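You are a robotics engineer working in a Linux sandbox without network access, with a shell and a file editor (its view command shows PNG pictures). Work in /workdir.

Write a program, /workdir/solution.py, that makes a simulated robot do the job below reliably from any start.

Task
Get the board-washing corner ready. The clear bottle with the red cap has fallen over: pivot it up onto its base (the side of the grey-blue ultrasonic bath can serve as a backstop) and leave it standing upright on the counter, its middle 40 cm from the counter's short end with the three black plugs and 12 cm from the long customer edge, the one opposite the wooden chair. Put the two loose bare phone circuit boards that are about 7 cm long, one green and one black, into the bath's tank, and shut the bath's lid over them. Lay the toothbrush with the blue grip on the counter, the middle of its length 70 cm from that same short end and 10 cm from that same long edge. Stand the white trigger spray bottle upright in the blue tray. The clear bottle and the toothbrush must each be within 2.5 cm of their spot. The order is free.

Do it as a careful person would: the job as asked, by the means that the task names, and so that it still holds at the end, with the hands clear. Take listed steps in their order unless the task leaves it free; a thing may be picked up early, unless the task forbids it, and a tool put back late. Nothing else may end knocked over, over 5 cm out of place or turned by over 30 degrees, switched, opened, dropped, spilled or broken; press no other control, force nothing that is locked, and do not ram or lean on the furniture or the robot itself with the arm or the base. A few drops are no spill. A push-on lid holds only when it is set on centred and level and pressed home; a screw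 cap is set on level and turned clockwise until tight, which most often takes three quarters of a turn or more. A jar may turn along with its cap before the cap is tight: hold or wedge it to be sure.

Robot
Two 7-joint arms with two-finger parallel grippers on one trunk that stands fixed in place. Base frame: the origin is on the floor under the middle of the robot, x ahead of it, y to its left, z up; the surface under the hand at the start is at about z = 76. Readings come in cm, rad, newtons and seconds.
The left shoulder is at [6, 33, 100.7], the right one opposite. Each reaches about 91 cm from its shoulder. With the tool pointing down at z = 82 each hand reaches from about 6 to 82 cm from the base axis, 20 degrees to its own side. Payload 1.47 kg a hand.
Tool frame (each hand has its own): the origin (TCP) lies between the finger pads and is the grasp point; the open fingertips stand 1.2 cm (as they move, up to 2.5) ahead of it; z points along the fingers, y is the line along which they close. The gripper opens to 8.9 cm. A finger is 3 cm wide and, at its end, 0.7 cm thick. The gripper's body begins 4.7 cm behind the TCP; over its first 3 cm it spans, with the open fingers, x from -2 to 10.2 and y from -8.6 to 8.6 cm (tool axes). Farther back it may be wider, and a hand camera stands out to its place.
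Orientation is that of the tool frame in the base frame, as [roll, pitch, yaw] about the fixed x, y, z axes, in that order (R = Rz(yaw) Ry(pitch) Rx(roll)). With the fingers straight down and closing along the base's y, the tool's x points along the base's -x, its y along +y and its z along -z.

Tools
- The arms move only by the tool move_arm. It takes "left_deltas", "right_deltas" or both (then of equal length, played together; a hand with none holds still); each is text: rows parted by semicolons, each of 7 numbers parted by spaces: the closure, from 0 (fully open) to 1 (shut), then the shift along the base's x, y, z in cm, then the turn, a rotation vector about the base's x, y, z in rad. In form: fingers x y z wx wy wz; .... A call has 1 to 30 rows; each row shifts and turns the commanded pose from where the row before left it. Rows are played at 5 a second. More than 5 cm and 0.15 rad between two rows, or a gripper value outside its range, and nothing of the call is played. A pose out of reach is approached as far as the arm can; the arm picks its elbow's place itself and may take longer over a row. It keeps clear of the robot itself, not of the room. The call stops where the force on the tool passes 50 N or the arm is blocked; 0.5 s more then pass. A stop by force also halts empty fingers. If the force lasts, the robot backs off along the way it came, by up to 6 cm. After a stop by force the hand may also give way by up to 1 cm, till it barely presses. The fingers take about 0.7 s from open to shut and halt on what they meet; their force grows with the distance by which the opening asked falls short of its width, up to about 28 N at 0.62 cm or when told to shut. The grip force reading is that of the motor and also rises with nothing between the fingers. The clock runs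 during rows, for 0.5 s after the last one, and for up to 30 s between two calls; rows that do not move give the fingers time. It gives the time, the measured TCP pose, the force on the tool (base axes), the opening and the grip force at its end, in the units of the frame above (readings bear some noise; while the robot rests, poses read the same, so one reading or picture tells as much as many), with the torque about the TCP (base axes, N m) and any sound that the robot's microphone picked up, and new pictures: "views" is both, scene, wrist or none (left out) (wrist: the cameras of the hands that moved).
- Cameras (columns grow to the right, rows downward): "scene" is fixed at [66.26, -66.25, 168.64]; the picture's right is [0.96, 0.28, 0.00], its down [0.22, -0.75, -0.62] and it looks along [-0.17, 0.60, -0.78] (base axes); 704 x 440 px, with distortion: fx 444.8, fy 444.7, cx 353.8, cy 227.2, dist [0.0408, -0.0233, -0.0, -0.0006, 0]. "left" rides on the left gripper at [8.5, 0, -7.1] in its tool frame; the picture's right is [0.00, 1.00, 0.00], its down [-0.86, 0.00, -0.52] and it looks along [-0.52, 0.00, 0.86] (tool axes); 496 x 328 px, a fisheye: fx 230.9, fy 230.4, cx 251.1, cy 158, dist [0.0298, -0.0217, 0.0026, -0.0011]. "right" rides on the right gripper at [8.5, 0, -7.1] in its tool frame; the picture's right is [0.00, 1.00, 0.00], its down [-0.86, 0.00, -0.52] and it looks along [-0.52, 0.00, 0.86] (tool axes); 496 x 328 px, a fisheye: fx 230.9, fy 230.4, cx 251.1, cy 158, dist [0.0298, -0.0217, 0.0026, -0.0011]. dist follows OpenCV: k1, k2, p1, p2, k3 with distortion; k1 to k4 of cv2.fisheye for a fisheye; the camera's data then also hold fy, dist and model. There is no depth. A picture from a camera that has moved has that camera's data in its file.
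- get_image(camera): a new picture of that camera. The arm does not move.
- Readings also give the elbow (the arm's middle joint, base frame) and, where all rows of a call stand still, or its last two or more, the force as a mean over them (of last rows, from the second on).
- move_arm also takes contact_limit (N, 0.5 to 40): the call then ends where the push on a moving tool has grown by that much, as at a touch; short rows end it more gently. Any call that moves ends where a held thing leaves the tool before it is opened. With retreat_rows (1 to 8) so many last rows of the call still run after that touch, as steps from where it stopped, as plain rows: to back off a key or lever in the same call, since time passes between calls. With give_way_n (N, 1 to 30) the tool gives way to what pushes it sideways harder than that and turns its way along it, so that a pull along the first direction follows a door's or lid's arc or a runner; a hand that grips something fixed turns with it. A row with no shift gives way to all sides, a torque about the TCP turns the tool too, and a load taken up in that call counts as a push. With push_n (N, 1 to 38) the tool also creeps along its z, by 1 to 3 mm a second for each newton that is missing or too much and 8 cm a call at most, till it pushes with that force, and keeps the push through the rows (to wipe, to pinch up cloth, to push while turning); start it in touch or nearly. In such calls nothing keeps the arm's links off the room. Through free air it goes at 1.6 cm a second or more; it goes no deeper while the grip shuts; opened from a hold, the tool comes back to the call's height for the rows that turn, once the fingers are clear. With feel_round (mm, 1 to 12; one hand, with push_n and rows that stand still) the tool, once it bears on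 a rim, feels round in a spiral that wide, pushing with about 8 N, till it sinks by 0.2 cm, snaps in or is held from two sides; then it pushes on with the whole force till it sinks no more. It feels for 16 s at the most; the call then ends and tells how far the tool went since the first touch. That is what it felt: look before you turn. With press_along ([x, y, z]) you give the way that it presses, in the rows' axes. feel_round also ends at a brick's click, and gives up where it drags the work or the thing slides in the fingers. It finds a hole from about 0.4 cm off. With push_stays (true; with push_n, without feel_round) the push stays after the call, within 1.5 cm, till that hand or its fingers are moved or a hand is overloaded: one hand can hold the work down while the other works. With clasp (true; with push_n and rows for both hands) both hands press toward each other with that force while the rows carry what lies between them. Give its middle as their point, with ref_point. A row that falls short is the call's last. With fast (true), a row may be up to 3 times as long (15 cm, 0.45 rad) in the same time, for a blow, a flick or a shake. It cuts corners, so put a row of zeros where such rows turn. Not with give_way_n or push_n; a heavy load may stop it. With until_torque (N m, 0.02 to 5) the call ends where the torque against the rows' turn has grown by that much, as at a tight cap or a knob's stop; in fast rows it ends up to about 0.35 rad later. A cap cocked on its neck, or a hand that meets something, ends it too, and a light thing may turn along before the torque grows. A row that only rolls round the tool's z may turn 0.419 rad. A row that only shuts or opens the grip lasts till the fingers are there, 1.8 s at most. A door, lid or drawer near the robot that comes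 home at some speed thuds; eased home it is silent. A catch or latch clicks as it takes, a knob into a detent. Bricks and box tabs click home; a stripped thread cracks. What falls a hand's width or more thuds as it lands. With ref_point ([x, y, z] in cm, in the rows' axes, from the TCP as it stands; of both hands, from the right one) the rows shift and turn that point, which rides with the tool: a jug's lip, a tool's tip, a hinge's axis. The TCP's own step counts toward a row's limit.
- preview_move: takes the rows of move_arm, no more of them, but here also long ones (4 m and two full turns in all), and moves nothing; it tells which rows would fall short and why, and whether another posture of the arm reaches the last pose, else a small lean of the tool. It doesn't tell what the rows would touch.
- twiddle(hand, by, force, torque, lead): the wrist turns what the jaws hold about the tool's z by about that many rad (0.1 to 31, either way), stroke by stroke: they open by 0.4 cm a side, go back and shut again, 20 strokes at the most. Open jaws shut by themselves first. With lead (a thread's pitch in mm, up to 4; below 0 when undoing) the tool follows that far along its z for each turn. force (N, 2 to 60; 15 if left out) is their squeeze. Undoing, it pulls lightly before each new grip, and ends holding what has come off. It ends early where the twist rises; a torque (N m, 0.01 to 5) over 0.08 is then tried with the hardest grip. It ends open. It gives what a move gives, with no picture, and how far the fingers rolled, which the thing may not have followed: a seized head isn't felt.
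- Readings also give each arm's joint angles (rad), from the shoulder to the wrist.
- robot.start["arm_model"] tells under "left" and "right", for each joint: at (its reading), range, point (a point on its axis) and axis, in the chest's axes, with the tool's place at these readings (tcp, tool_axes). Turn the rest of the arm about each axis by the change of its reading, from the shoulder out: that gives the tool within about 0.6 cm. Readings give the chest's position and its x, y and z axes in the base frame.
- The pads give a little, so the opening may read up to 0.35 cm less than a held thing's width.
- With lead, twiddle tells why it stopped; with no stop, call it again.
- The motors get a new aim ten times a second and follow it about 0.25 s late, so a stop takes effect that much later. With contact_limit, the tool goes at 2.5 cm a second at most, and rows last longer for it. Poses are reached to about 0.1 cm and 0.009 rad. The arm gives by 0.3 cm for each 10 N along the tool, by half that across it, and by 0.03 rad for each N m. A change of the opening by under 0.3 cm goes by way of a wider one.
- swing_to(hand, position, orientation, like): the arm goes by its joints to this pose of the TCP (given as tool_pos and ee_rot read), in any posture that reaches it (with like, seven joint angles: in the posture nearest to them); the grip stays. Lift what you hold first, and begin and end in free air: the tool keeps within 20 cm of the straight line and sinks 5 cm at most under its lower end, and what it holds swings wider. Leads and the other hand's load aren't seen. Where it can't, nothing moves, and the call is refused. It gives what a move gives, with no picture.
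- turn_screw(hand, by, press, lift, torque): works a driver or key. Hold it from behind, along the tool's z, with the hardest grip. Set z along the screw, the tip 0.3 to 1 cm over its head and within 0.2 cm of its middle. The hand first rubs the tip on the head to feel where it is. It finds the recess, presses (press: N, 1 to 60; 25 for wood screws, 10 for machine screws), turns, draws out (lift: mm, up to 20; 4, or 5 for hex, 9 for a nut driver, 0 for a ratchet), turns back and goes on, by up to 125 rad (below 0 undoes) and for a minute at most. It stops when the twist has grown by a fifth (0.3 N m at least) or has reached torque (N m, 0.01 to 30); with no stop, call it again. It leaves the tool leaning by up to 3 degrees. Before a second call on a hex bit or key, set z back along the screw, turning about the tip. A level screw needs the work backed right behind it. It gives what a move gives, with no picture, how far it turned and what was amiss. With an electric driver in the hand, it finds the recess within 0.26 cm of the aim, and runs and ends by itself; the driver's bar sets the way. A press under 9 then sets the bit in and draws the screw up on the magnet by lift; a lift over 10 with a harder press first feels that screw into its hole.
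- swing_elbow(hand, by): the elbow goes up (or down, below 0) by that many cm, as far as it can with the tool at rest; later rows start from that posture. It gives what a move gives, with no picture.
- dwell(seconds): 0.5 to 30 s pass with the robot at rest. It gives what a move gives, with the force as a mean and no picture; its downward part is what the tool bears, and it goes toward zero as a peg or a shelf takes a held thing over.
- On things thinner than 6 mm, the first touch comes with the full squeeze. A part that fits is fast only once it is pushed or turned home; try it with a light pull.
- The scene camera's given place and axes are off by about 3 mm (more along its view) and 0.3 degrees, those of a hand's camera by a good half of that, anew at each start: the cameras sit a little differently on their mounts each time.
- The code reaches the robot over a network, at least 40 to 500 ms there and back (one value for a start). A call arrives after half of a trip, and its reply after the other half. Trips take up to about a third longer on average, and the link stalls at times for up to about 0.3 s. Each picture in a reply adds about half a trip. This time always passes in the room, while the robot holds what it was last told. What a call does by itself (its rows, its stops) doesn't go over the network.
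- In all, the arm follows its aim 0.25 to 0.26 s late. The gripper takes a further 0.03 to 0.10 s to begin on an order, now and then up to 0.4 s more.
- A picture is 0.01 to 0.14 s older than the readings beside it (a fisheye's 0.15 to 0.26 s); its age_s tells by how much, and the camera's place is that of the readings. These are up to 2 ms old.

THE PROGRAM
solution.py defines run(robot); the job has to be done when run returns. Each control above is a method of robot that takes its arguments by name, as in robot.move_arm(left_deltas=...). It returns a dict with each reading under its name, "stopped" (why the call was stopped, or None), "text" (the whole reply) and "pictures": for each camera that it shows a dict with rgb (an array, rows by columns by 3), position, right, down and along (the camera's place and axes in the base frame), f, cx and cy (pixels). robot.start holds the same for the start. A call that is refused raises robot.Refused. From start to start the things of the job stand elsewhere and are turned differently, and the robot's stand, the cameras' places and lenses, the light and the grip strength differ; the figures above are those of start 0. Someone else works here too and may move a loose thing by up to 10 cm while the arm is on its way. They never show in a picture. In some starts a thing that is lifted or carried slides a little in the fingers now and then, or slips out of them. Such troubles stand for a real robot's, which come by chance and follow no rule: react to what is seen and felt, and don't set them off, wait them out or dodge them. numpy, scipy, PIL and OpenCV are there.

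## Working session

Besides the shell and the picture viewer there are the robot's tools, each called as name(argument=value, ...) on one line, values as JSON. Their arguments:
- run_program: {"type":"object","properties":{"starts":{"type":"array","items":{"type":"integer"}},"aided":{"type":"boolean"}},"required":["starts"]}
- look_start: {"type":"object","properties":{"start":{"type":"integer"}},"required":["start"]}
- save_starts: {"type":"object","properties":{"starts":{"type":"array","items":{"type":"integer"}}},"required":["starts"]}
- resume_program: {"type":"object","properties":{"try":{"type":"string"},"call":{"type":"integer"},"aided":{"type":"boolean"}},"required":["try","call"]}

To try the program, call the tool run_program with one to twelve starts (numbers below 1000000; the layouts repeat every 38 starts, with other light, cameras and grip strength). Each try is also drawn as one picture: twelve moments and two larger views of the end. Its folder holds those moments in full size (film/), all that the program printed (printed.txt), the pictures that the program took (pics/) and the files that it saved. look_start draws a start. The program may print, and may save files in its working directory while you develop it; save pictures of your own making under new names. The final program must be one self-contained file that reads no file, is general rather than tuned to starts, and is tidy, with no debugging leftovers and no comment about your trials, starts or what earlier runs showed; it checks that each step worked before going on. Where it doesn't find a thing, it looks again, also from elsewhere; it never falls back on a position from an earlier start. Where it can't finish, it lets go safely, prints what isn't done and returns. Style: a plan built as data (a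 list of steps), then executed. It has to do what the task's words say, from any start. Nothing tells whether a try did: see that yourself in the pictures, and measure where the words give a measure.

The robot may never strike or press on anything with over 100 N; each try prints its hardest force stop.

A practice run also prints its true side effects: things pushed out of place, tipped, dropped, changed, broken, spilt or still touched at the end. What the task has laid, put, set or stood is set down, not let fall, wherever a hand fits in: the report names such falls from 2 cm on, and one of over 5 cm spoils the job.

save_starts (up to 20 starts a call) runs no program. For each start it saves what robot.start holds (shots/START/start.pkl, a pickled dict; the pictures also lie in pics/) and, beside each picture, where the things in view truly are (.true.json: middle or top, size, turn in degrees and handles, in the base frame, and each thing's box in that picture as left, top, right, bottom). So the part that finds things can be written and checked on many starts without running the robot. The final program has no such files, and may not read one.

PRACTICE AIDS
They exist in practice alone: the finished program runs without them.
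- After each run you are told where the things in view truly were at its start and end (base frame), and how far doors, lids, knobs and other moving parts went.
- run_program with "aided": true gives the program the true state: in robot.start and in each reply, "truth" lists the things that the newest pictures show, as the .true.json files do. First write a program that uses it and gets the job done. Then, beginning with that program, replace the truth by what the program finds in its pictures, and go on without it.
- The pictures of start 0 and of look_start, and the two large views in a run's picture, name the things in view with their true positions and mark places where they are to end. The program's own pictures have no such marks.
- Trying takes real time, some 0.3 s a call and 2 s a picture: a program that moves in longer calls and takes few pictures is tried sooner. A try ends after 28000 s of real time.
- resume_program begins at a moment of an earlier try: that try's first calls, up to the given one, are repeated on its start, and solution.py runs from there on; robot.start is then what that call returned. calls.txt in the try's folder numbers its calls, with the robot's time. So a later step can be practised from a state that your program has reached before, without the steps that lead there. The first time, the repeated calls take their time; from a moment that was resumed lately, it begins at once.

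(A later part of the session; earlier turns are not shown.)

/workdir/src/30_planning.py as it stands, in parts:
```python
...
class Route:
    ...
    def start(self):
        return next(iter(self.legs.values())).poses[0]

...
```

```bash
cd /workdir && cat src/30_planning.py && cat dev/base.py dev/mont.py dev/tab.py
```

```text
# ------------------------------------------------------------------------------------ planning

SAFE_HEIGHT = TOP + 37.0                    # the TCP clears everything on the counter here
LEAST_GAP = 0.15


class Arm:
    """Kinematics of one arm, for many postures at once."""

    def __init__(self, model, chest):
        self.zero = np.array(model["at"])
        self.low, self.high = np.array(model["range"]).T
        self.points = chest.at(model["point"])
        self.axes = unit(np.array(model["axis"]) @ chest.R.T)
        self.tool = chest.times(Pose(np.array(model["tcp"]), np.array(model["tool_axes"]).T))
        self.cross = np.array([np.cross(np.eye(3), axis) for axis in self.axes])
        self.shoulder, elbow, wrist = self.points[[0, 3, 4]]
        self.span = np.linalg.norm(elbow - self.shoulder) + np.linalg.norm(wrist - elbow)
        self.wrist = self.tool.local(wrist)

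    def forward(self, joints):
        """TCP, tool axes, and a point and the axis of each joint."""
        angle = (joints - self.zero)[..., None, None]
        turns = np.eye(3) + np.sin(angle) * self.cross + (1 - np.cos(angle)) * (self.cross @ self.cross)
        R, shift = np.tile(np.eye(3), (len(joints), 1, 1)), 0.0
        points, axes = np.empty((2, len(joints), 7, 3))
        for j in range(7):
            points[:, j], axes[:, j] = R @ self.points[j] + shift, R @ self.axes[j]
            R = R @ turns[:, j]
            shift = points[:, j] - R @ self.points[j]
        return R @ self.tool.p + shift, R @ self.tool.R, points, axes

    def solve(self, joints, point, tool_axes, rounds):
        """Least joint motion toward a pose, as the arm itself makes it; also tells which arrived."""
        for _ in range(rounds):
            tcp, R, points, axes = self.forward(joints)
            spin = Rotation.from_matrix(tool_axes @ R.transpose(0, 2, 1)).as_rotvec()
            error = np.hstack([(point - tcp) / 30, spin])
            J = np.concatenate([np.cross(axes, tcp[:, None] - points) / 30, axes], 2)
            step = (J @ np.linalg.solve(J.transpose(0, 2, 1) @ J + 3e-4 * np.eye(6), error[..., None]))[..., 0]
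            joints = joints + step / np.maximum(1, np.abs(step).max(1, keepdims=True) / 0.4)
        return joints, np.linalg.norm(error, axis=1) < 0.005

    def reaches(self, pose):
        x, y, z = pose.local(self.shoulder)
        return np.hypot(np.hypot(x, y) - np.hypot(*self.wrist[:2]), z - self.wrist[2]) < self.span - 0.3

    def postures(self, pose):
        """Elbow-up postures that reach the pose."""
        facing = np.radians(heading(pose.p - self.shoulder)) * self.axes[0, 2]
        seeds = np.array([[facing + swivel, 0.2, -swivel, 1.6, 0, 1.3, roll]
                          for swivel in (-0.9, 0, 0.9) for roll in (-2.1, 0, 2.1)])
        joints, arrived = self.solve(seeds, pose.p, pose.R, 20)
        return (joints[arrived] + np.pi) % (2 * np.pi) - np.pi

    def links(self, joints):
        """Middles of spheres along the upper arm, the forearm and the wrist."""
        points = self.forward(joints)[2]
        stretches = [(0, 3, (0.6, 1.0)), (3, 4, np.linspace(0.15, 1, 7)), (4, 6, (0.5,))]
        return np.stack([points[:, a] + part * (points[:, b] - points[:, a])
                         for a, b, parts in stretches for part in parts], 1)

    def comfort(self, joints, solids, without=()):
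        """Above zero where a posture is usable, and higher the more room it leaves."""
        to_limit = np.minimum(joints - self.low, self.high - joints).min(1) - 0.12
        elbow = np.minimum(joints[:, 3] - 0.6, 2.85 - joints[:, 3]) * 4
        wrist = np.minimum(joints[:, 5] + 1.2, 2.75 - joints[:, 5]) * 2
        links = self.links(joints)
        room = (solids.gaps(links[:, 2:], without).min(1) - 6.5) / 5
        elbow_up = (links[:, 1, 2] - self.shoulder[2] + 2) / 25
        return np.min([to_limit, elbow, wrist, room, elbow_up], axis=0)

    def above(self, pose):
        """A pose at the safe height near this one, from which the arm can swing."""
        out = (pose.p - self.shoulder) * [1, 1, 0]
        place = self.shoulder + unit(out) * np.clip(np.linalg.norm(out), 30, 52)
        lean = np.cross(pose.R[:, 2], -UP)
        upright = Rotation.from_rotvec(lean * max(0, 1 - 0.3 / (np.linalg.norm(lean) + 1e-9))).as_matrix()
        return Pose(np.array([place[0], place[1], SAFE_HEIGHT]), upright @ pose.R)


@dataclass
class Leg:
    """A stretch of motion in straight lines through poses."""
    poses: list
    opening: float
    touches: tuple = ()                     # things that the fingers and the load may touch
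    carries: str = ""                       # the thing in the hand
    load: np.ndarray = None                 # its spheres in the tool frame
    room: float = 1.5                       # clearance wished for

    def clearance(self, start, solids):
        points, axes = between([start, *self.poses], 1.5, 0.1)
        front = finger_spheres(self.opening)
        if self.load is not None:
            front = np.vstack([front, self.load])
        return min(solids.clearance(front, points, axes, (self.carries, "counter", *self.touches)),
                   solids.clearance(palm_spheres(self.opening), points, axes, (self.carries,)))


@dataclass
class Option:
    """One way to do a stage of a step; `then` yields the ways to do the next stage."""
    cost: float
    legs: dict
    then: Callable = None


@dataclass
class Route:
    """Track of postures through some legs; each row of the arrays is one way to begin."""
    joints: np.ndarray
    comfort: np.ndarray
    first: np.ndarray                       # the posture to swing to, or NaN to go on from here
    legs: dict = field(default_factory=dict)
    hand: str = ""

    def extended(self, arm, poses, solids, without=()):
        joints, comfort, trail = self.joints, self.comfort, []
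        if not len(joints):
            return self
        for point, axes in zip(*between(poses, 4.0, 0.2)):
            after, arrived = arm.solve(joints, point, axes, 4)
            comfort = np.where(arrived & (np.abs(after - joints).max(1) < 0.7), comfort, -1)
            joints = after
            trail.append(after)
            if comfort.max() < 0:
                break
        comfort = np.minimum(comfort, arm.comfort(np.vstack(trail), solids, without).reshape(len(trail), -1).min(0))
        usable = comfort > 0
        return Route(joints[usable], comfort[usable], self.first[usable], self.legs, self.hand)

    @property
    def start(self):
        return next(iter(self.legs.values())).poses[0]

    @property
    def swing(self):
        """The posture to swing to first, or None if the arm can go on from where it is."""
        direct = np.isnan(self.first[:, 0])
        best = np.argmax(np.minimum(self.comfort, 0.6) + 0.45 * direct)
        return None if direct[best] else self.first[best]


class Planner:
    """Searches options, cheapest first, for one that an arm can follow clear of everything."""

    def __init__(self, arms, poses, joints, solids):
        self.arms, self.poses, self.joints, self.solids = arms, poses, joints, solids
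        self.effort = 600                   # tracks that may still be tried

    def fresh(self, options, hands=HANDS):
        """A route for either hand, which may begin with a swing."""
        pairs = [(self.strain(hand, option), hand, option) for option in options for hand in hands]
        return self.cheapest(pairs, lambda hand, option: self.lead_in(hand, option))

    def onward(self, options, hand):
        """A route that goes straight on from where the hand is."""
        return self.follow_up(options, self.here(hand), self.poses[hand])

    def follow_up(self, options, route, end):
        return self.cheapest([(0, route.hand, option) for option in options], lambda *_: route, end)

    def here(self, hand):
        return Route(self.joints[hand][None], np.ones(1), np.full((1, 7), np.nan), hand=hand)

    def strain(self, hand, option):
        """Favours the nearer arm, and a way that begins where the hand already is."""
        start = next(iter(option.legs.values())).poses[0]
        stays = start.near(self.poses[hand], 12, 25) + start.near(self.poses[hand], 2.5, 6)
        return 0.1 * abs(apart(start.p, self.arms[hand].shoulder) - 45) - 2 * stays

    def lead_in(self, hand, option):
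        """The ways to reach the option's first pose: straight from here, or from a swing above it."""
        arm, leg = self.arms[hand], next(iter(option.legs.values()))
        start, high = leg.poses[0], arm.above(leg.poses[0])
        postures = arm.postures(high)
        ways = [(self.here(hand), self.poses[hand]), (Route(postures, np.ones(len(postures)), postures), high)]
        routes = [route.extended(arm, [origin, start], self.solids) for route, origin in ways
                  if Leg([start], leg.opening).clearance(origin, self.solids)
                  > min(2.5, Leg([start], leg.opening).clearance(start, self.solids) - 0.5)]
        if routes:
            return Route(*(np.concatenate([getattr(route, name) for route in routes])
                           for name in ("joints", "comfort", "first")), hand=hand)
        return None

    def penalty(self, option, start):
        total = 0.0
        for leg in option.legs.values():
            gap = leg.clearance(start, self.solids)
            if gap < LEAST_GAP:
                return None
            total += 6 * max(0, leg.room - gap)
            start = leg.poses[-1]
        return total

    def cheapest(self, pairs, begin, end=None):
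        queue = [(extra + option.cost, i, False, hand, option) for i, (extra, hand, option) in enumerate(pairs)]
        heapq.heapify(queue)
        while queue and self.effort > 0:
            cost, i, weighed, hand, option = heapq.heappop(queue)
            arm = self.arms[hand]
            poses = [pose for leg in option.legs.values() for pose in leg.poses]
            start = poses[0] if end is None else end
            if not weighed:
                penalty = self.penalty(option, start) if all(map(arm.reaches, poses)) else None
                if penalty is not None:
                    heapq.heappush(queue, (cost + penalty, i, True, hand, option))
                continue
            self.effort -= 1
            route = begin(hand, option)
            if route is None:
                continue
            carried = tuple(leg.carries for leg in option.legs.values())
            route = route.extended(arm, [start, *poses], self.solids, carried)
            if len(route.joints):
                route.legs = {**route.legs, **option.legs}
                if option.then:
                    route = self.follow_up(option.then(), route, poses[-1])
                if route:
                    return route
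        return None


import numpy as np, cv2, pickle, json, os
from scipy.spatial.transform import Rotation as Rot
def unit(v): v=np.asarray(v,float); return v/np.linalg.norm(v)
def rv(v): return Rot.from_rotvec(np.asarray(v,float)).as_matrix()
def torv(R): return Rot.from_matrix(R).as_rotvec()
def rpy(R): return Rot.from_matrix(R).as_euler('xyz')
DOWN=np.diag([-1.,1,-1])
def tool(yaw=0,tilt=0,tdir=0):
    """down, turned by yaw (deg), tip leaning by tilt (deg) toward heading tdir"""
    a=np.radians(tdir)
    return rv(np.radians(tilt)*np.array([np.sin(a),-np.cos(a),0]))@rv([0,0,np.radians(yaw)])@DOWN
class Cam:
    def __init__(s,p):
        s.rgb=p.get('rgb'); s.o=np.array(p['position'],float); s.R=np.array([p['right'],p['down'],p['along']],float)
        s.fx=p['f']; s.fy=p.get('fy',p['f']); s.cx=p['cx']; s.cy=p['cy']; s.k=np.array(p['dist'],float); s.fish=p['model']=='fisheye'
    def project(s,P):
        q=(np.asarray(P,float)-s.o)@s.R.T
        if s.fish:
            r=np.hypot(q[...,0],q[...,1])+1e-9; t=np.arctan2(r,q[...,2]); t2=t*t
            d=t*(1+t2*(s.k[0]+t2*(s.k[1]+t2*(s.k[2]+t2*s.k[3]))))/r
            d=np.where(t<1.3,d,1e3)
            x,y=q[...,0]*d,q[...,1]*d
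        else:
            z=np.maximum(q[...,2],1e-3); a,b=q[...,0]/z,q[...,1]/z; r2=np.minimum(a*a+b*b,2.0)
            g=1+r2*(s.k[0]+r2*(s.k[1]+r2*s.k[4]))
            x=a*g+2*s.k[2]*a*b+s.k[3]*(r2+2*a*a); y=b*g+s.k[2]*(r2+2*b*b)+2*s.k[3]*a*b
        return np.stack([x*s.fx+s.cx,y*s.fy+s.cy],-1)
    def rays(s,uv):
        uv=np.asarray(uv,float); K=np.array([[s.fx,0,s.cx],[0,s.fy,s.cy],[0,0,1]])
        if s.fish:
            x=(uv[...,0]-s.cx)/s.fx; y=(uv[...,1]-s.cy)/s.fy; d=np.hypot(x,y)+1e-9; t=d.copy()
            for _ in range(12):
                t2=t*t; t=d/(1+t2*(s.k[0]+t2*(s.k[1]+t2*(s.k[2]+t2*s.k[3]))))
            q=np.stack([x/d*np.sin(t),y/d*np.sin(t),np.cos(t)],-1)
        else:
            n=cv2.undistortPoints(uv.reshape(-1,1,2),K,s.k).reshape(uv.shape)
            q=np.concatenate([n,np.ones(uv.shape[:-1]+(1,))],-1); q/=np.linalg.norm(q,axis=-1,keepdims=True)
        return q@s.R
    def hit(s,uv,z):
        d=s.rays(uv); return s.o+d*((z-s.o[2])/d[...,2])[...,None]
    def ortho(s,x0,x1,y0,y1,z,res=0.1):
        X,Y=np.meshgrid(np.arange(x1,x0,-res),np.arange(y1,y0,-res),indexing='ij')
        uv=s.project(np.stack([X,Y,np.full_like(X,z)],-1)).astype(np.float32)
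        return cv2.remap(s.rgb,uv[...,0],uv[...,1],cv2.INTER_CUBIC)
def loadcam(png):
    p=json.load(open(png[:-4]+'.json')); p['rgb']=cv2.imread(png)[...,::-1].copy(); return Cam(p)
class Bot:
    def __init__(s,robot):
        s.r=robot; s.last=robot.start; s.grip={'left':0.,'right':0.}; s.truth={}; s.take(robot.start)
    def take(s,o):
        s.last={**s.last,**o}
        t=o.get('truth')
        if t:
            for x in (t['things'] if isinstance(t,dict) else t): s.truth[x['name']+('_top' if 'top' in x else '')]=x
        return o
    def pose(s,h): return np.array(s.last[h+'_tool_pos'],float),Rot.from_euler('xyz',s.last[h+'_ee_rot']).as_matrix()
    def rows(s,h,way,g=None,step=4.0,turn=0.13):
        p,R=s.pose(h); g=s.grip[h] if g is None else g; s.grip[h]=g; out=[]
        for p1,R1 in way:
            p1=np.asarray(p1,float); R1=R if R1 is None else R1
            w=torv(R1@R.T); n=int(max(1,np.ceil(np.linalg.norm(p1-p)/step),np.ceil(np.linalg.norm(w)/turn)))
            out+=[[g,*((p1-p)/n),*(w/n)]]*n; p,R=p1,R1
        return out
    def play(s,h,rows,**k):
        for i in range(0,len(rows),30):
            kk=dict(k)
            if i+30<len(rows): kk.pop('views',None)
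            o=s.take(s.r.move_arm(**{h+'_deltas':'; '.join(' '.join('%.4f'%v for v in r) for r in rows[i:i+30])},**kk))
            if o['stopped']: print('STOP',o['stopped']); break
        return o
    def go(s,h,p,R=None,g=None,step=4.0,turn=0.13,**k): return s.play(h,s.rows(h,[(p,R)],g,step,turn),**k)
    def hold(s,h,g,n=3,**k):
        s.grip[h]=g; return s.play(h,[[g,0,0,0,0,0,0]]*n,**k)
    def say(s,h,tag=''):
        L=s.last; print(tag,'t',L['time_s'],L[h+'_tool_pos'],L[h+'_ee_rot'],'F',L[h+'_wrist_force'],'T',L[h+'_torque'],'w',L[h+'_grip_width'],L[h+'_grip_force'],'q',L[h+'_joint angles'])
def plane(c,O,U,V,ur,vr,res=0.04,grid=2):
    us=np.arange(ur[0],ur[1],res); vs=np.arange(vr[1],vr[0],-res)
    P=np.asarray(O,float)+us[None,:,None]*np.asarray(U,float)+vs[:,None,None]*np.asarray(V,float)
    uv=c.project(P).astype(np.float32); im=cv2.remap(c.rgb,uv[...,0],uv[...,1],cv2.INTER_CUBIC)[...,::-1].copy()
    if grid:
        ov=im.copy()
        for u in range(int(np.ceil(ur[0]/grid))*grid,int(ur[1])+1,grid):
            x=int(round((u-ur[0])/res)); cv2.line(ov,(x,0),(x,im.shape[0]),(0,0,255) if u==0 else (255,200,0),1); cv2.putText(im,str(u),(x+1,im.shape[0]-4),0,0.4,(0,0,255),1);cv2.putText(ov,str(u),(x+1,im.shape[0]-4),0,0.4,(0,0,255),1)
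        for v in range(int(np.ceil(vr[0]/grid))*grid,int(vr[1])+1,grid):
            y=int(round((vr[1]-v)/res)); cv2.line(ov,(0,y),(im.shape[1],y),(0,0,255) if v==0 else (255,200,0),1); cv2.putText(im,str(v),(1,y-2),0,0.4,(0,0,255),1);cv2.putText(ov,str(v),(1,y-2),0,0.4,(0,0,255),1)
        im=cv2.addWeighted(im,0.6,ov,0.4,0)
    return im
import cv2,sys,numpy as np
def mont(files,out,cols=3,scale=1.0,labels=None):
    ims=[]
    for i,f in enumerate(files):
        im=cv2.imread(f) if isinstance(f,str) else f.copy()
        if scale!=1: im=cv2.resize(im,None,fx=scale,fy=scale,interpolation=cv2.INTER_CUBIC if scale>1 else cv2.INTER_AREA)
        cv2.putText(im,str(labels[i] if labels else i),(5,20),0,0.6,(0,255,255),2)
        ims.append(im)
    h=max(i.shape[0] for i in ims);w=max(i.shape[1] for i in ims)
    rows=(len(ims)+cols-1)//cols
    M=np.zeros((rows*h,cols*w,3),np.uint8)
    for i,im in enumerate(ims):
        M[i//cols*h:i//cols*h+im.shape[0],i%cols*w:i%cols*w+im.shape[1]]=im
    cv2.imwrite(out,M)
if __name__=='__main__':
    cam=sys.argv[1]; ss=sys.argv[3:]
    mont([f'shots/{s}/pics/000_{cam}.png' for s in ss],sys.argv[2],3,1.0,ss)
import json,glob,collections,pickle
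T=collections.defaultdict(dict)
for s in range(38):
    for c in ('scene','left','right'):
        for t in json.load(open(f'shots/{s}/pics/000_{c}.true.json'))['things']:
            key=t['name']+('_top' if 'top' in t else '')
            T[key].setdefault(s,dict(t,seen=''))['seen']+=c[0] if 'box' in t else ''
for k,v in T.items():
    print('==',k,len(v))
    if 'batter' in k or 'trigger' in k or k=='lid' or 'key' in k or k=='blue parts tray_top' or 'tank' in k: continue
    for s,t in sorted(v.items()):
        print(s,t.get('centre',t.get('top')),t.get('size') if s<2 else '',t.get('yaw',t.get('now')),t.get('tilt',''),t.get('handles',''),t['seen'])
```

View /workdir/start0/pics/000_scene.png

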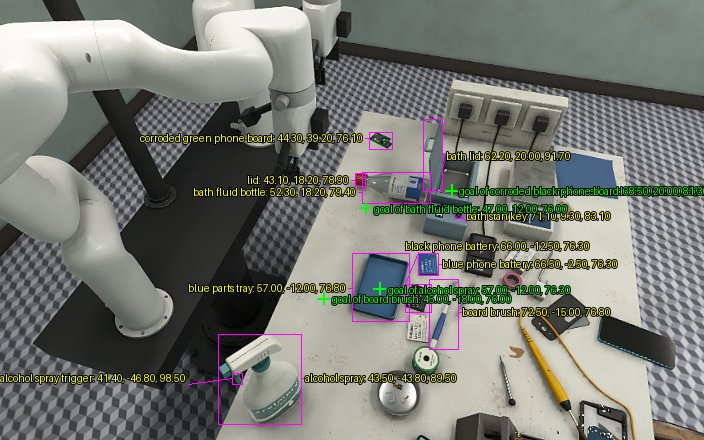

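```bash
cd /workdir && cat solution.py && python3 - <<'E'
import pickle,json
s=pickle.load(open('shots/0/start.pkl','rb'))
print({k:(v if k not in('pictures','text') else '..') for k,v in s.items()})
print(json.load(open('shots/0/pics/000_scene.true.json')))
E
ls runs runs/*
```

```text
import sys,os
sys.path.insert(0,'/workdir/dev')
from base import *
def tip(w): return np.interp(w,[0,1.8,3.6,4.9,6.2,7.6,8.9],[2.45,2.53,2.44,2.3,2.08,1.71,1.24])
def run(robot):
    b=Bot(robot); T=b.truth; Z=np.array([0,0,1.])
    def sw(h,p,R,like=None):
        k={} if like is None else {'like':like}
        b.take(robot.swing_to(hand=h,position=[float(v) for v in p],orientation=[float(v) for v in rpy(R)],**k))
    def say(h,tag):
        L=b.last; print(tag,L[h+'_tool_pos'],'F',L[h+'_wrist_force'],'T',L[h+'_torque'],'w',L[h+'_grip_width'],L['text'].split('\n')[20:] and [l[:90] for l in L['text'].split('\n') if not l.startswith(('left','right','time','chest','stopped in','truth','{','['))])
    def show(*n):
        for k in n:
            t=T.get(k); print('   ',k[-12:],t and (t['centre'],t.get('yaw'),t.get('tilt'),t.get('now')))
    # brush
    h='right'; t=T['board brush']; a=np.radians(t['yaw']); u=np.array([np.cos(a),np.sin(a),0]); C=np.array(t['centre'])*[1,1,0]-2.5*u+[0,0,76]
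    R=tool(t['yaw']+90,26,t['yaw']-90); z=R[:,2]
    sw(h,[60,-15,110],R,[0.3,0.2,0,1.4,0,1.5,-1.5]); b.say(h); b.hold(h,.64); P=C+[0,0,1.3]-2.45*z
    b.go(h,P-8*z,views='wrist'); b.go(h,P-z); b.go(h,P-[0,0,1],step=.3,contact_limit=3); b.say(h,'touch')
    p,_=b.pose(h); b.play(h,[[.7,0,0,-.1,0,0,0],[.8,0,0,-.15,0,0,0],[.9,0,0,0,0,0,0],[1,0,0,0,0,0,0],[1,0,0,0,0,0,0]]); b.grip[h]=1; say(h,'grip')
    b.go(h,p+[0,0,4],step=1,views='both'); say(h,'lift'); show('board brush')
    b.go(h,p+[-27,-3,4],views='both'); b.go(h,p+[-27,-3,-1],step=.4,contact_limit=3); say(h,'down'); b.hold(h,.7); b.go(h,p+[-27,-3,12],views='both'); show('board brush')
    b.go(h,[35,-30,118])
    h='left'; G='corroded green phone board'
    # pivot
    cap=np.array(T['lid']['centre']); mid=np.array(T['bath fluid bottle']['centre']); ax=unit((cap-mid)*[1,1,0]); side=np.cross([0,0,1],ax)
    al=np.radians(35); z=-ax*np.cos(al)-Z*np.sin(al); y=side; x=np.cross(y,z)
    if x[2]<0: x,y=-x,-y
    R=np.array([x,y,z]).T
    sw(h,cap-8*z+[0,0,12],R,[0.1,-0.2,0,2.2,0,.5,0.1]); b.hold(h,.35); b.go(h,cap-8*z,R); P=cap-0.5*z
    b.go(h,P,R,step=1,contact_limit=8); b.hold(h,1,5)
    def at(th,back):
        th=np.radians(th); Q=rv(-side*th); O=cap-18.25*ax; O[2]=76.8; O=O+ax*(back-0.8*th)
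        return O+Q@(18.25*ax+2.45*Z-0.5*z),Q@R
    b.play(h,b.rows(h,[at(4,0),at(8,3),at(12,8)],step=1)); b.hold(h,1,3,views='scene'); say(h,'back'); show('bath fluid bottle','lid')
    for t0 in (12,38,64):
        p,R0=b.pose(h); d=p-at(t0,8)[0]; way=[(at(t,8)[0]+d,at(t,8)[1]) for t in np.linspace(t0,t0+26,14)[1:]]
        b.play(h,b.rows(h,way),push_n=1.5,press_along=[0,0,-1],views='scene'); say(h,t0+26); print(b.pose(h)[0]-at(t0+26,8)[0]); show('bath fluid bottle','lid')
    p,_=b.pose(h); b.go(h,p+[0,0,1]); b.go(h,[57,17,p[2]+1]); b.go(h,[57,17,p[2]-1],step=.3,contact_limit=3); b.hold(h,.4); b.go(h,b.pose(h)[0]+[0,0,10],views='both'); show('bath fluid bottle')
    # drag
    t=T[G]; C=np.array(t['centre']); R=tool(90,35,0); z=R[:,2]; P=C-2.45*z+[0,0,.45]
    b.go(h,[58,32,106],tool(135)); b.go(h,P-12*z+[0,0,3],R,g=1,views='wrist'); b.go(h,P+[0,0,1]); b.go(h,P-[0,0,1],step=.3,contact_limit=4); say(h,'press')
    p,_=b.pose(h); b.play(h,[[1,0,0,0,0,0,0]]*3+b.rows(h,[(p+[-10,3,0],None)],step=.7),push_n=6,press_along=[0,0,-1],views='both'); say(h,'drag'); show(G)
    b.go(h,b.pose(h)[0]+[0,0,20])
    # lid
    H=np.array(T['bath lid']['pivot']); R=tool(180,30,0); b.go(h,[60,25,106],R,g=0.05)
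    def lid(deg,gap=0):
        a=np.radians(deg); r=np.array([np.cos(a),0,np.sin(a)]); n=np.array([-np.sin(a),0,np.cos(a)])
        mid=H+r*7.5+n*(0.3+gap+1.4*abs(n@R[:,0])); return mid-R[:,2]*tip(8.45),R
    b.go(h,*lid(100,4),views='wrist'); b.go(h,*lid(100,.5))
    for d0,d1 in ((100,80),(80,60),(60,40),(40,30),(30,20),(20,10),(10,5)):
        b.play(h,b.rows(h,[lid(d) for d in np.linspace(d0,d1,6)[1:]]),contact_limit=12); b.hold(h,.05,3,views='scene'); say(h,d1); show('bath lid')
    b.go(h,lid(0)[0]-[0,0,1],step=.2,contact_limit=6,views='scene'); say(h,'home'); print(lid(0)[0]); show('bath lid')
    b.go(h,b.pose(h)[0]+[-3,0,12],views='both'); show('bath lid')
{'stopped': None, 'text': '..', 'time_s': 0.0, 'left_tool_pos': [35.21, 17.12, 112.98], 'left_ee_rot': [-3.141, 0.0, -3.141], 'left_wrist_force': [0.1, -0.6, 0.3], 'left_torque': [-0.01, -0.03, 0.0], 'left_grip_width': 8.86, 'left_grip_force': 0.1, 'left_joint angles': [1.189, -0.548, -0.473, 2.009, -0.241, 1.628, -2.379], 'left_elbow': [4.13, 44.47, 128.18], 'right_tool_pos': [38.41, -7.64, 108.33], 'right_ee_rot': [3.142, 0.0, -3.142], 'right_wrist_force': [0.4, 0.0, -0.4], 'right_torque': [-0.01, -0.05, -0.03], 'right_grip_width': 8.91, 'right_grip_force': 0.1, 'right_joint angles': [0.738, -0.227, -0.065, 1.946, -0.014, 1.422, -2.464], 'right_elbow': [5.21, -34.28, 130.4], 'chest position': [0.01, -0.01, 100.71], 'chest axes': [[1.0, 0.0, 0.0], [0.0, 1.0, 0.0], [0.0, 0.0, 1.0]], 'pictures': '..', 'arm_model': {'left': {'at': [1.18857, -0.54856, -0.47333, 2.0087, -0.24033, 1.62892, -2.37941], 'range': [[-3.05433, 3.05433], [-2.02458, 2.05949], [-3.05433, 3.05433], [-0.05236, 3.15905], [-3.05433, 3.05433], [-1.65806, 3.10669], [-3.05433, 3.05433]], 'point': [[6.0, 33.0, 0.0], [6.0, 33.0, 0.0], [0.3, 47.17,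 25.0], [4.01, 44.37, 27.44], [29.7, 22.39, 36.95], [29.7, 22.39, 36.95], [35.19, 17.14, 27.26]], 'axis': [[0.0, 0.0, -1.0], [0.9278, 0.373, 0.0], [0.1945, -0.4838, -0.8533], [0.6808, 0.6929, -0.2377], [-0.722, 0.6894, -0.0584], [0.6906, 0.7233, 0.0], [-0.0002, 0.0002, 1.0]], 'slides': [False, False, False, False, False, False, False], 'tcp': [35.2, 17.14, 12.28], 'tool_axes': [[-1.0, 0.0002, -0.0002], [0.0002, 1.0, -0.0002], [0.0002, -0.0002, -1.0]]}, 'right': {'at': [0.73897, -0.22689, -0.06545, 1.94552, -0.01466, 1.42262, -2.46423], 'range': [[-3.05433, 3.05433], [-2.02458, 2.05949], [-3.05433, 3.05433], [-0.05236, 3.15905], [-3.05433, 3.05433], [-1.65806, 3.10669], [-3.05433, 3.05433]], 'point': [[6.0, -33.0, 0.0], [6.0, -33.0, 0.0], [1.13, -37.44, 28.55], [5.13, -34.26, 29.73], [32.49, -12.39, 32.33], [32.49, -12.39, 32.33], [38.41, -7.63, 22.63]], 'axis': [[0.0, 0.0, 1.0], [-0.6736, 0.7391, 0.0], [-0.1663, -0.1515, 0.9744], [-0.625, 0.7805, 0.0147], [0.7706, 0.6199, -0.1478], [-0.6268, 0.7792, 0.0002], [-0.0002, 0.0001, -1.0]], 'slides': [False, False, False, False, False, False, False], 'tcp': [38.41, -7.63, 7.65], 'tool_axes': [[-1.0, 0.0, 0.0002], [0.0, 1.0, 0.0001], [-0.0002, 0.0001, -1.0]]}}}
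{'time_s': 0.0, 'things': [{'name': 'bath fluid bottle', 'centre': [52.3, 18.2, 79.4], 'size': [6.6, 6.6, 19.8], 'yaw': 92.0, 'tilt': 93, 'foot_top_z': [74.5, 84.3], 'box': [362, 172, 430, 203]}, {'name': 'customer side', 'top': [47.5, -28.0, 76.0], 'size': [140.0, 23.0], 'yaw': 90.0}, {'name': 'corroded green phone board', 'centre': [44.3, 39.2, 76.1], 'size': [7.2, 4.4, 0.3], 'yaw': -21.0, 'tilt': 0, 'foot_top_z': [76.0, 76.3], 'box': [369, 132, 392, 149]}, {'name': 'ultrasonic tank', 'top': [68.5, 20.0, 81.3], 'size': [12.4, 7.0], 'yaw': 90.0}, {'name': 'bath lid', 'centre': [62.2, 20.0, 91.7], 'handles': [[59.6, 20.0, 94.4]], 'moves': 'turns', 'axis': [0.0, -1.0, 0.0], 'pivot': [63.3, 20.0, 86.1], 'now': 100.0, 'shut_open': [0.0, 100.0], 'box': [423, 119, 442, 191]}, {'name': 'board brush', 'centre': [72.5, -15.0, 76.8], 'size': [19.0, 1.5, 1.7], 'yaw': 82.0, 'tilt': 0, 'foot_top_z': [76.0, 77.7], 'handles': [[72.0, -18.8, 76.4]], 'box': [429, 279, 458, 349]}, {'name': 'alcohol spray', 'centre': [43.5, -43.8, 89.5], 'size': [11.1, 5.8, 27.0], 'yaw': 55.0, 'tilt': 0, 'foot_top_z': [76.0, 103.0], 'box': [218, 334, 301, 424]}, {'name': 'blue parts tray', 'top': [57.0, -12.0, 76.3], 'size': [15.0, 9.0], 'yaw': 90.0}, {'name': 'lid', 'centre': [43.1, 18.2, 78.9], 'size': [3.5, 3.5, 2.2], 'yaw': 92.0, 'tilt': 93, 'foot_top_z': [76.5, 81.3], 'box': [355, 173, 365, 186]}, {'name': 'blue parts tray', 'centre': [57.0, -12.0, 76.8], 'size': [16.0, 10.0, 1.6], 'yaw': 90.0, 'tilt': 0, 'foot_top_z': [76.0, 77.6], 'box': [352, 253, 409, 321]}, {'name': 'alcohol spray trigger', 'centre': [41.4, -46.8, 98.5], 'handles': [[41.0, -47.4, 98.0]], 'moves': 'turns', 'axis': [0.82, -0.57, 0.0], 'pivot': [41.6, -46.5, 100.8], 'now': -0.0, 'shut_open': [0.0, 20.0], 'box': [232, 373, 242, 384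]}, {'name': 'black phone battery', 'centre': [66.0, -12.5, 76.3], 'size': [6.3, 4.5, 0.6], 'yaw': 86.0, 'tilt': 0, 'foot_top_z': [76.0, 76.5], 'box': [405, 284, 431, 312]}, {'name': 'blue phone battery', 'centre': [66.5, -2.5, 76.3], 'size': [6.3, 4.5, 0.6], 'yaw': 104.0, 'tilt': 0, 'foot_top_z': [76.0, 76.5], 'box': [418, 253, 438, 275]}, {'name': 'bath start key', 'centre': [71.1, 9.3, 83.1], 'handles': [[71.1, 9.3, 83.3]], 'moves': 'slides', 'axis': [0.0, 0.0, -1.0], 'now': -0.0, 'shut_open': [0.0, 0.2], 'box': [454, 212, 462, 218]}]}
runs:
003_start0
004_start0
005_start0
006_start0
007_start10

runs/003_start0:
calls.txt
film
film.png
pics
printed.txt
solution.py

runs/004_start0:
calls.txt
film
film.png
out.pkl
pics
printed.txt
solution.py

runs/005_start0:
calls.txt
film
film.png
pics
printed.txt
solution.py

runs/006_start0:
calls.txt
film
film.png
pics
printed.txt
solution.py

runs/007_start10:
calls.txt
film
film.png
pics
printed.txt
solution.py
```

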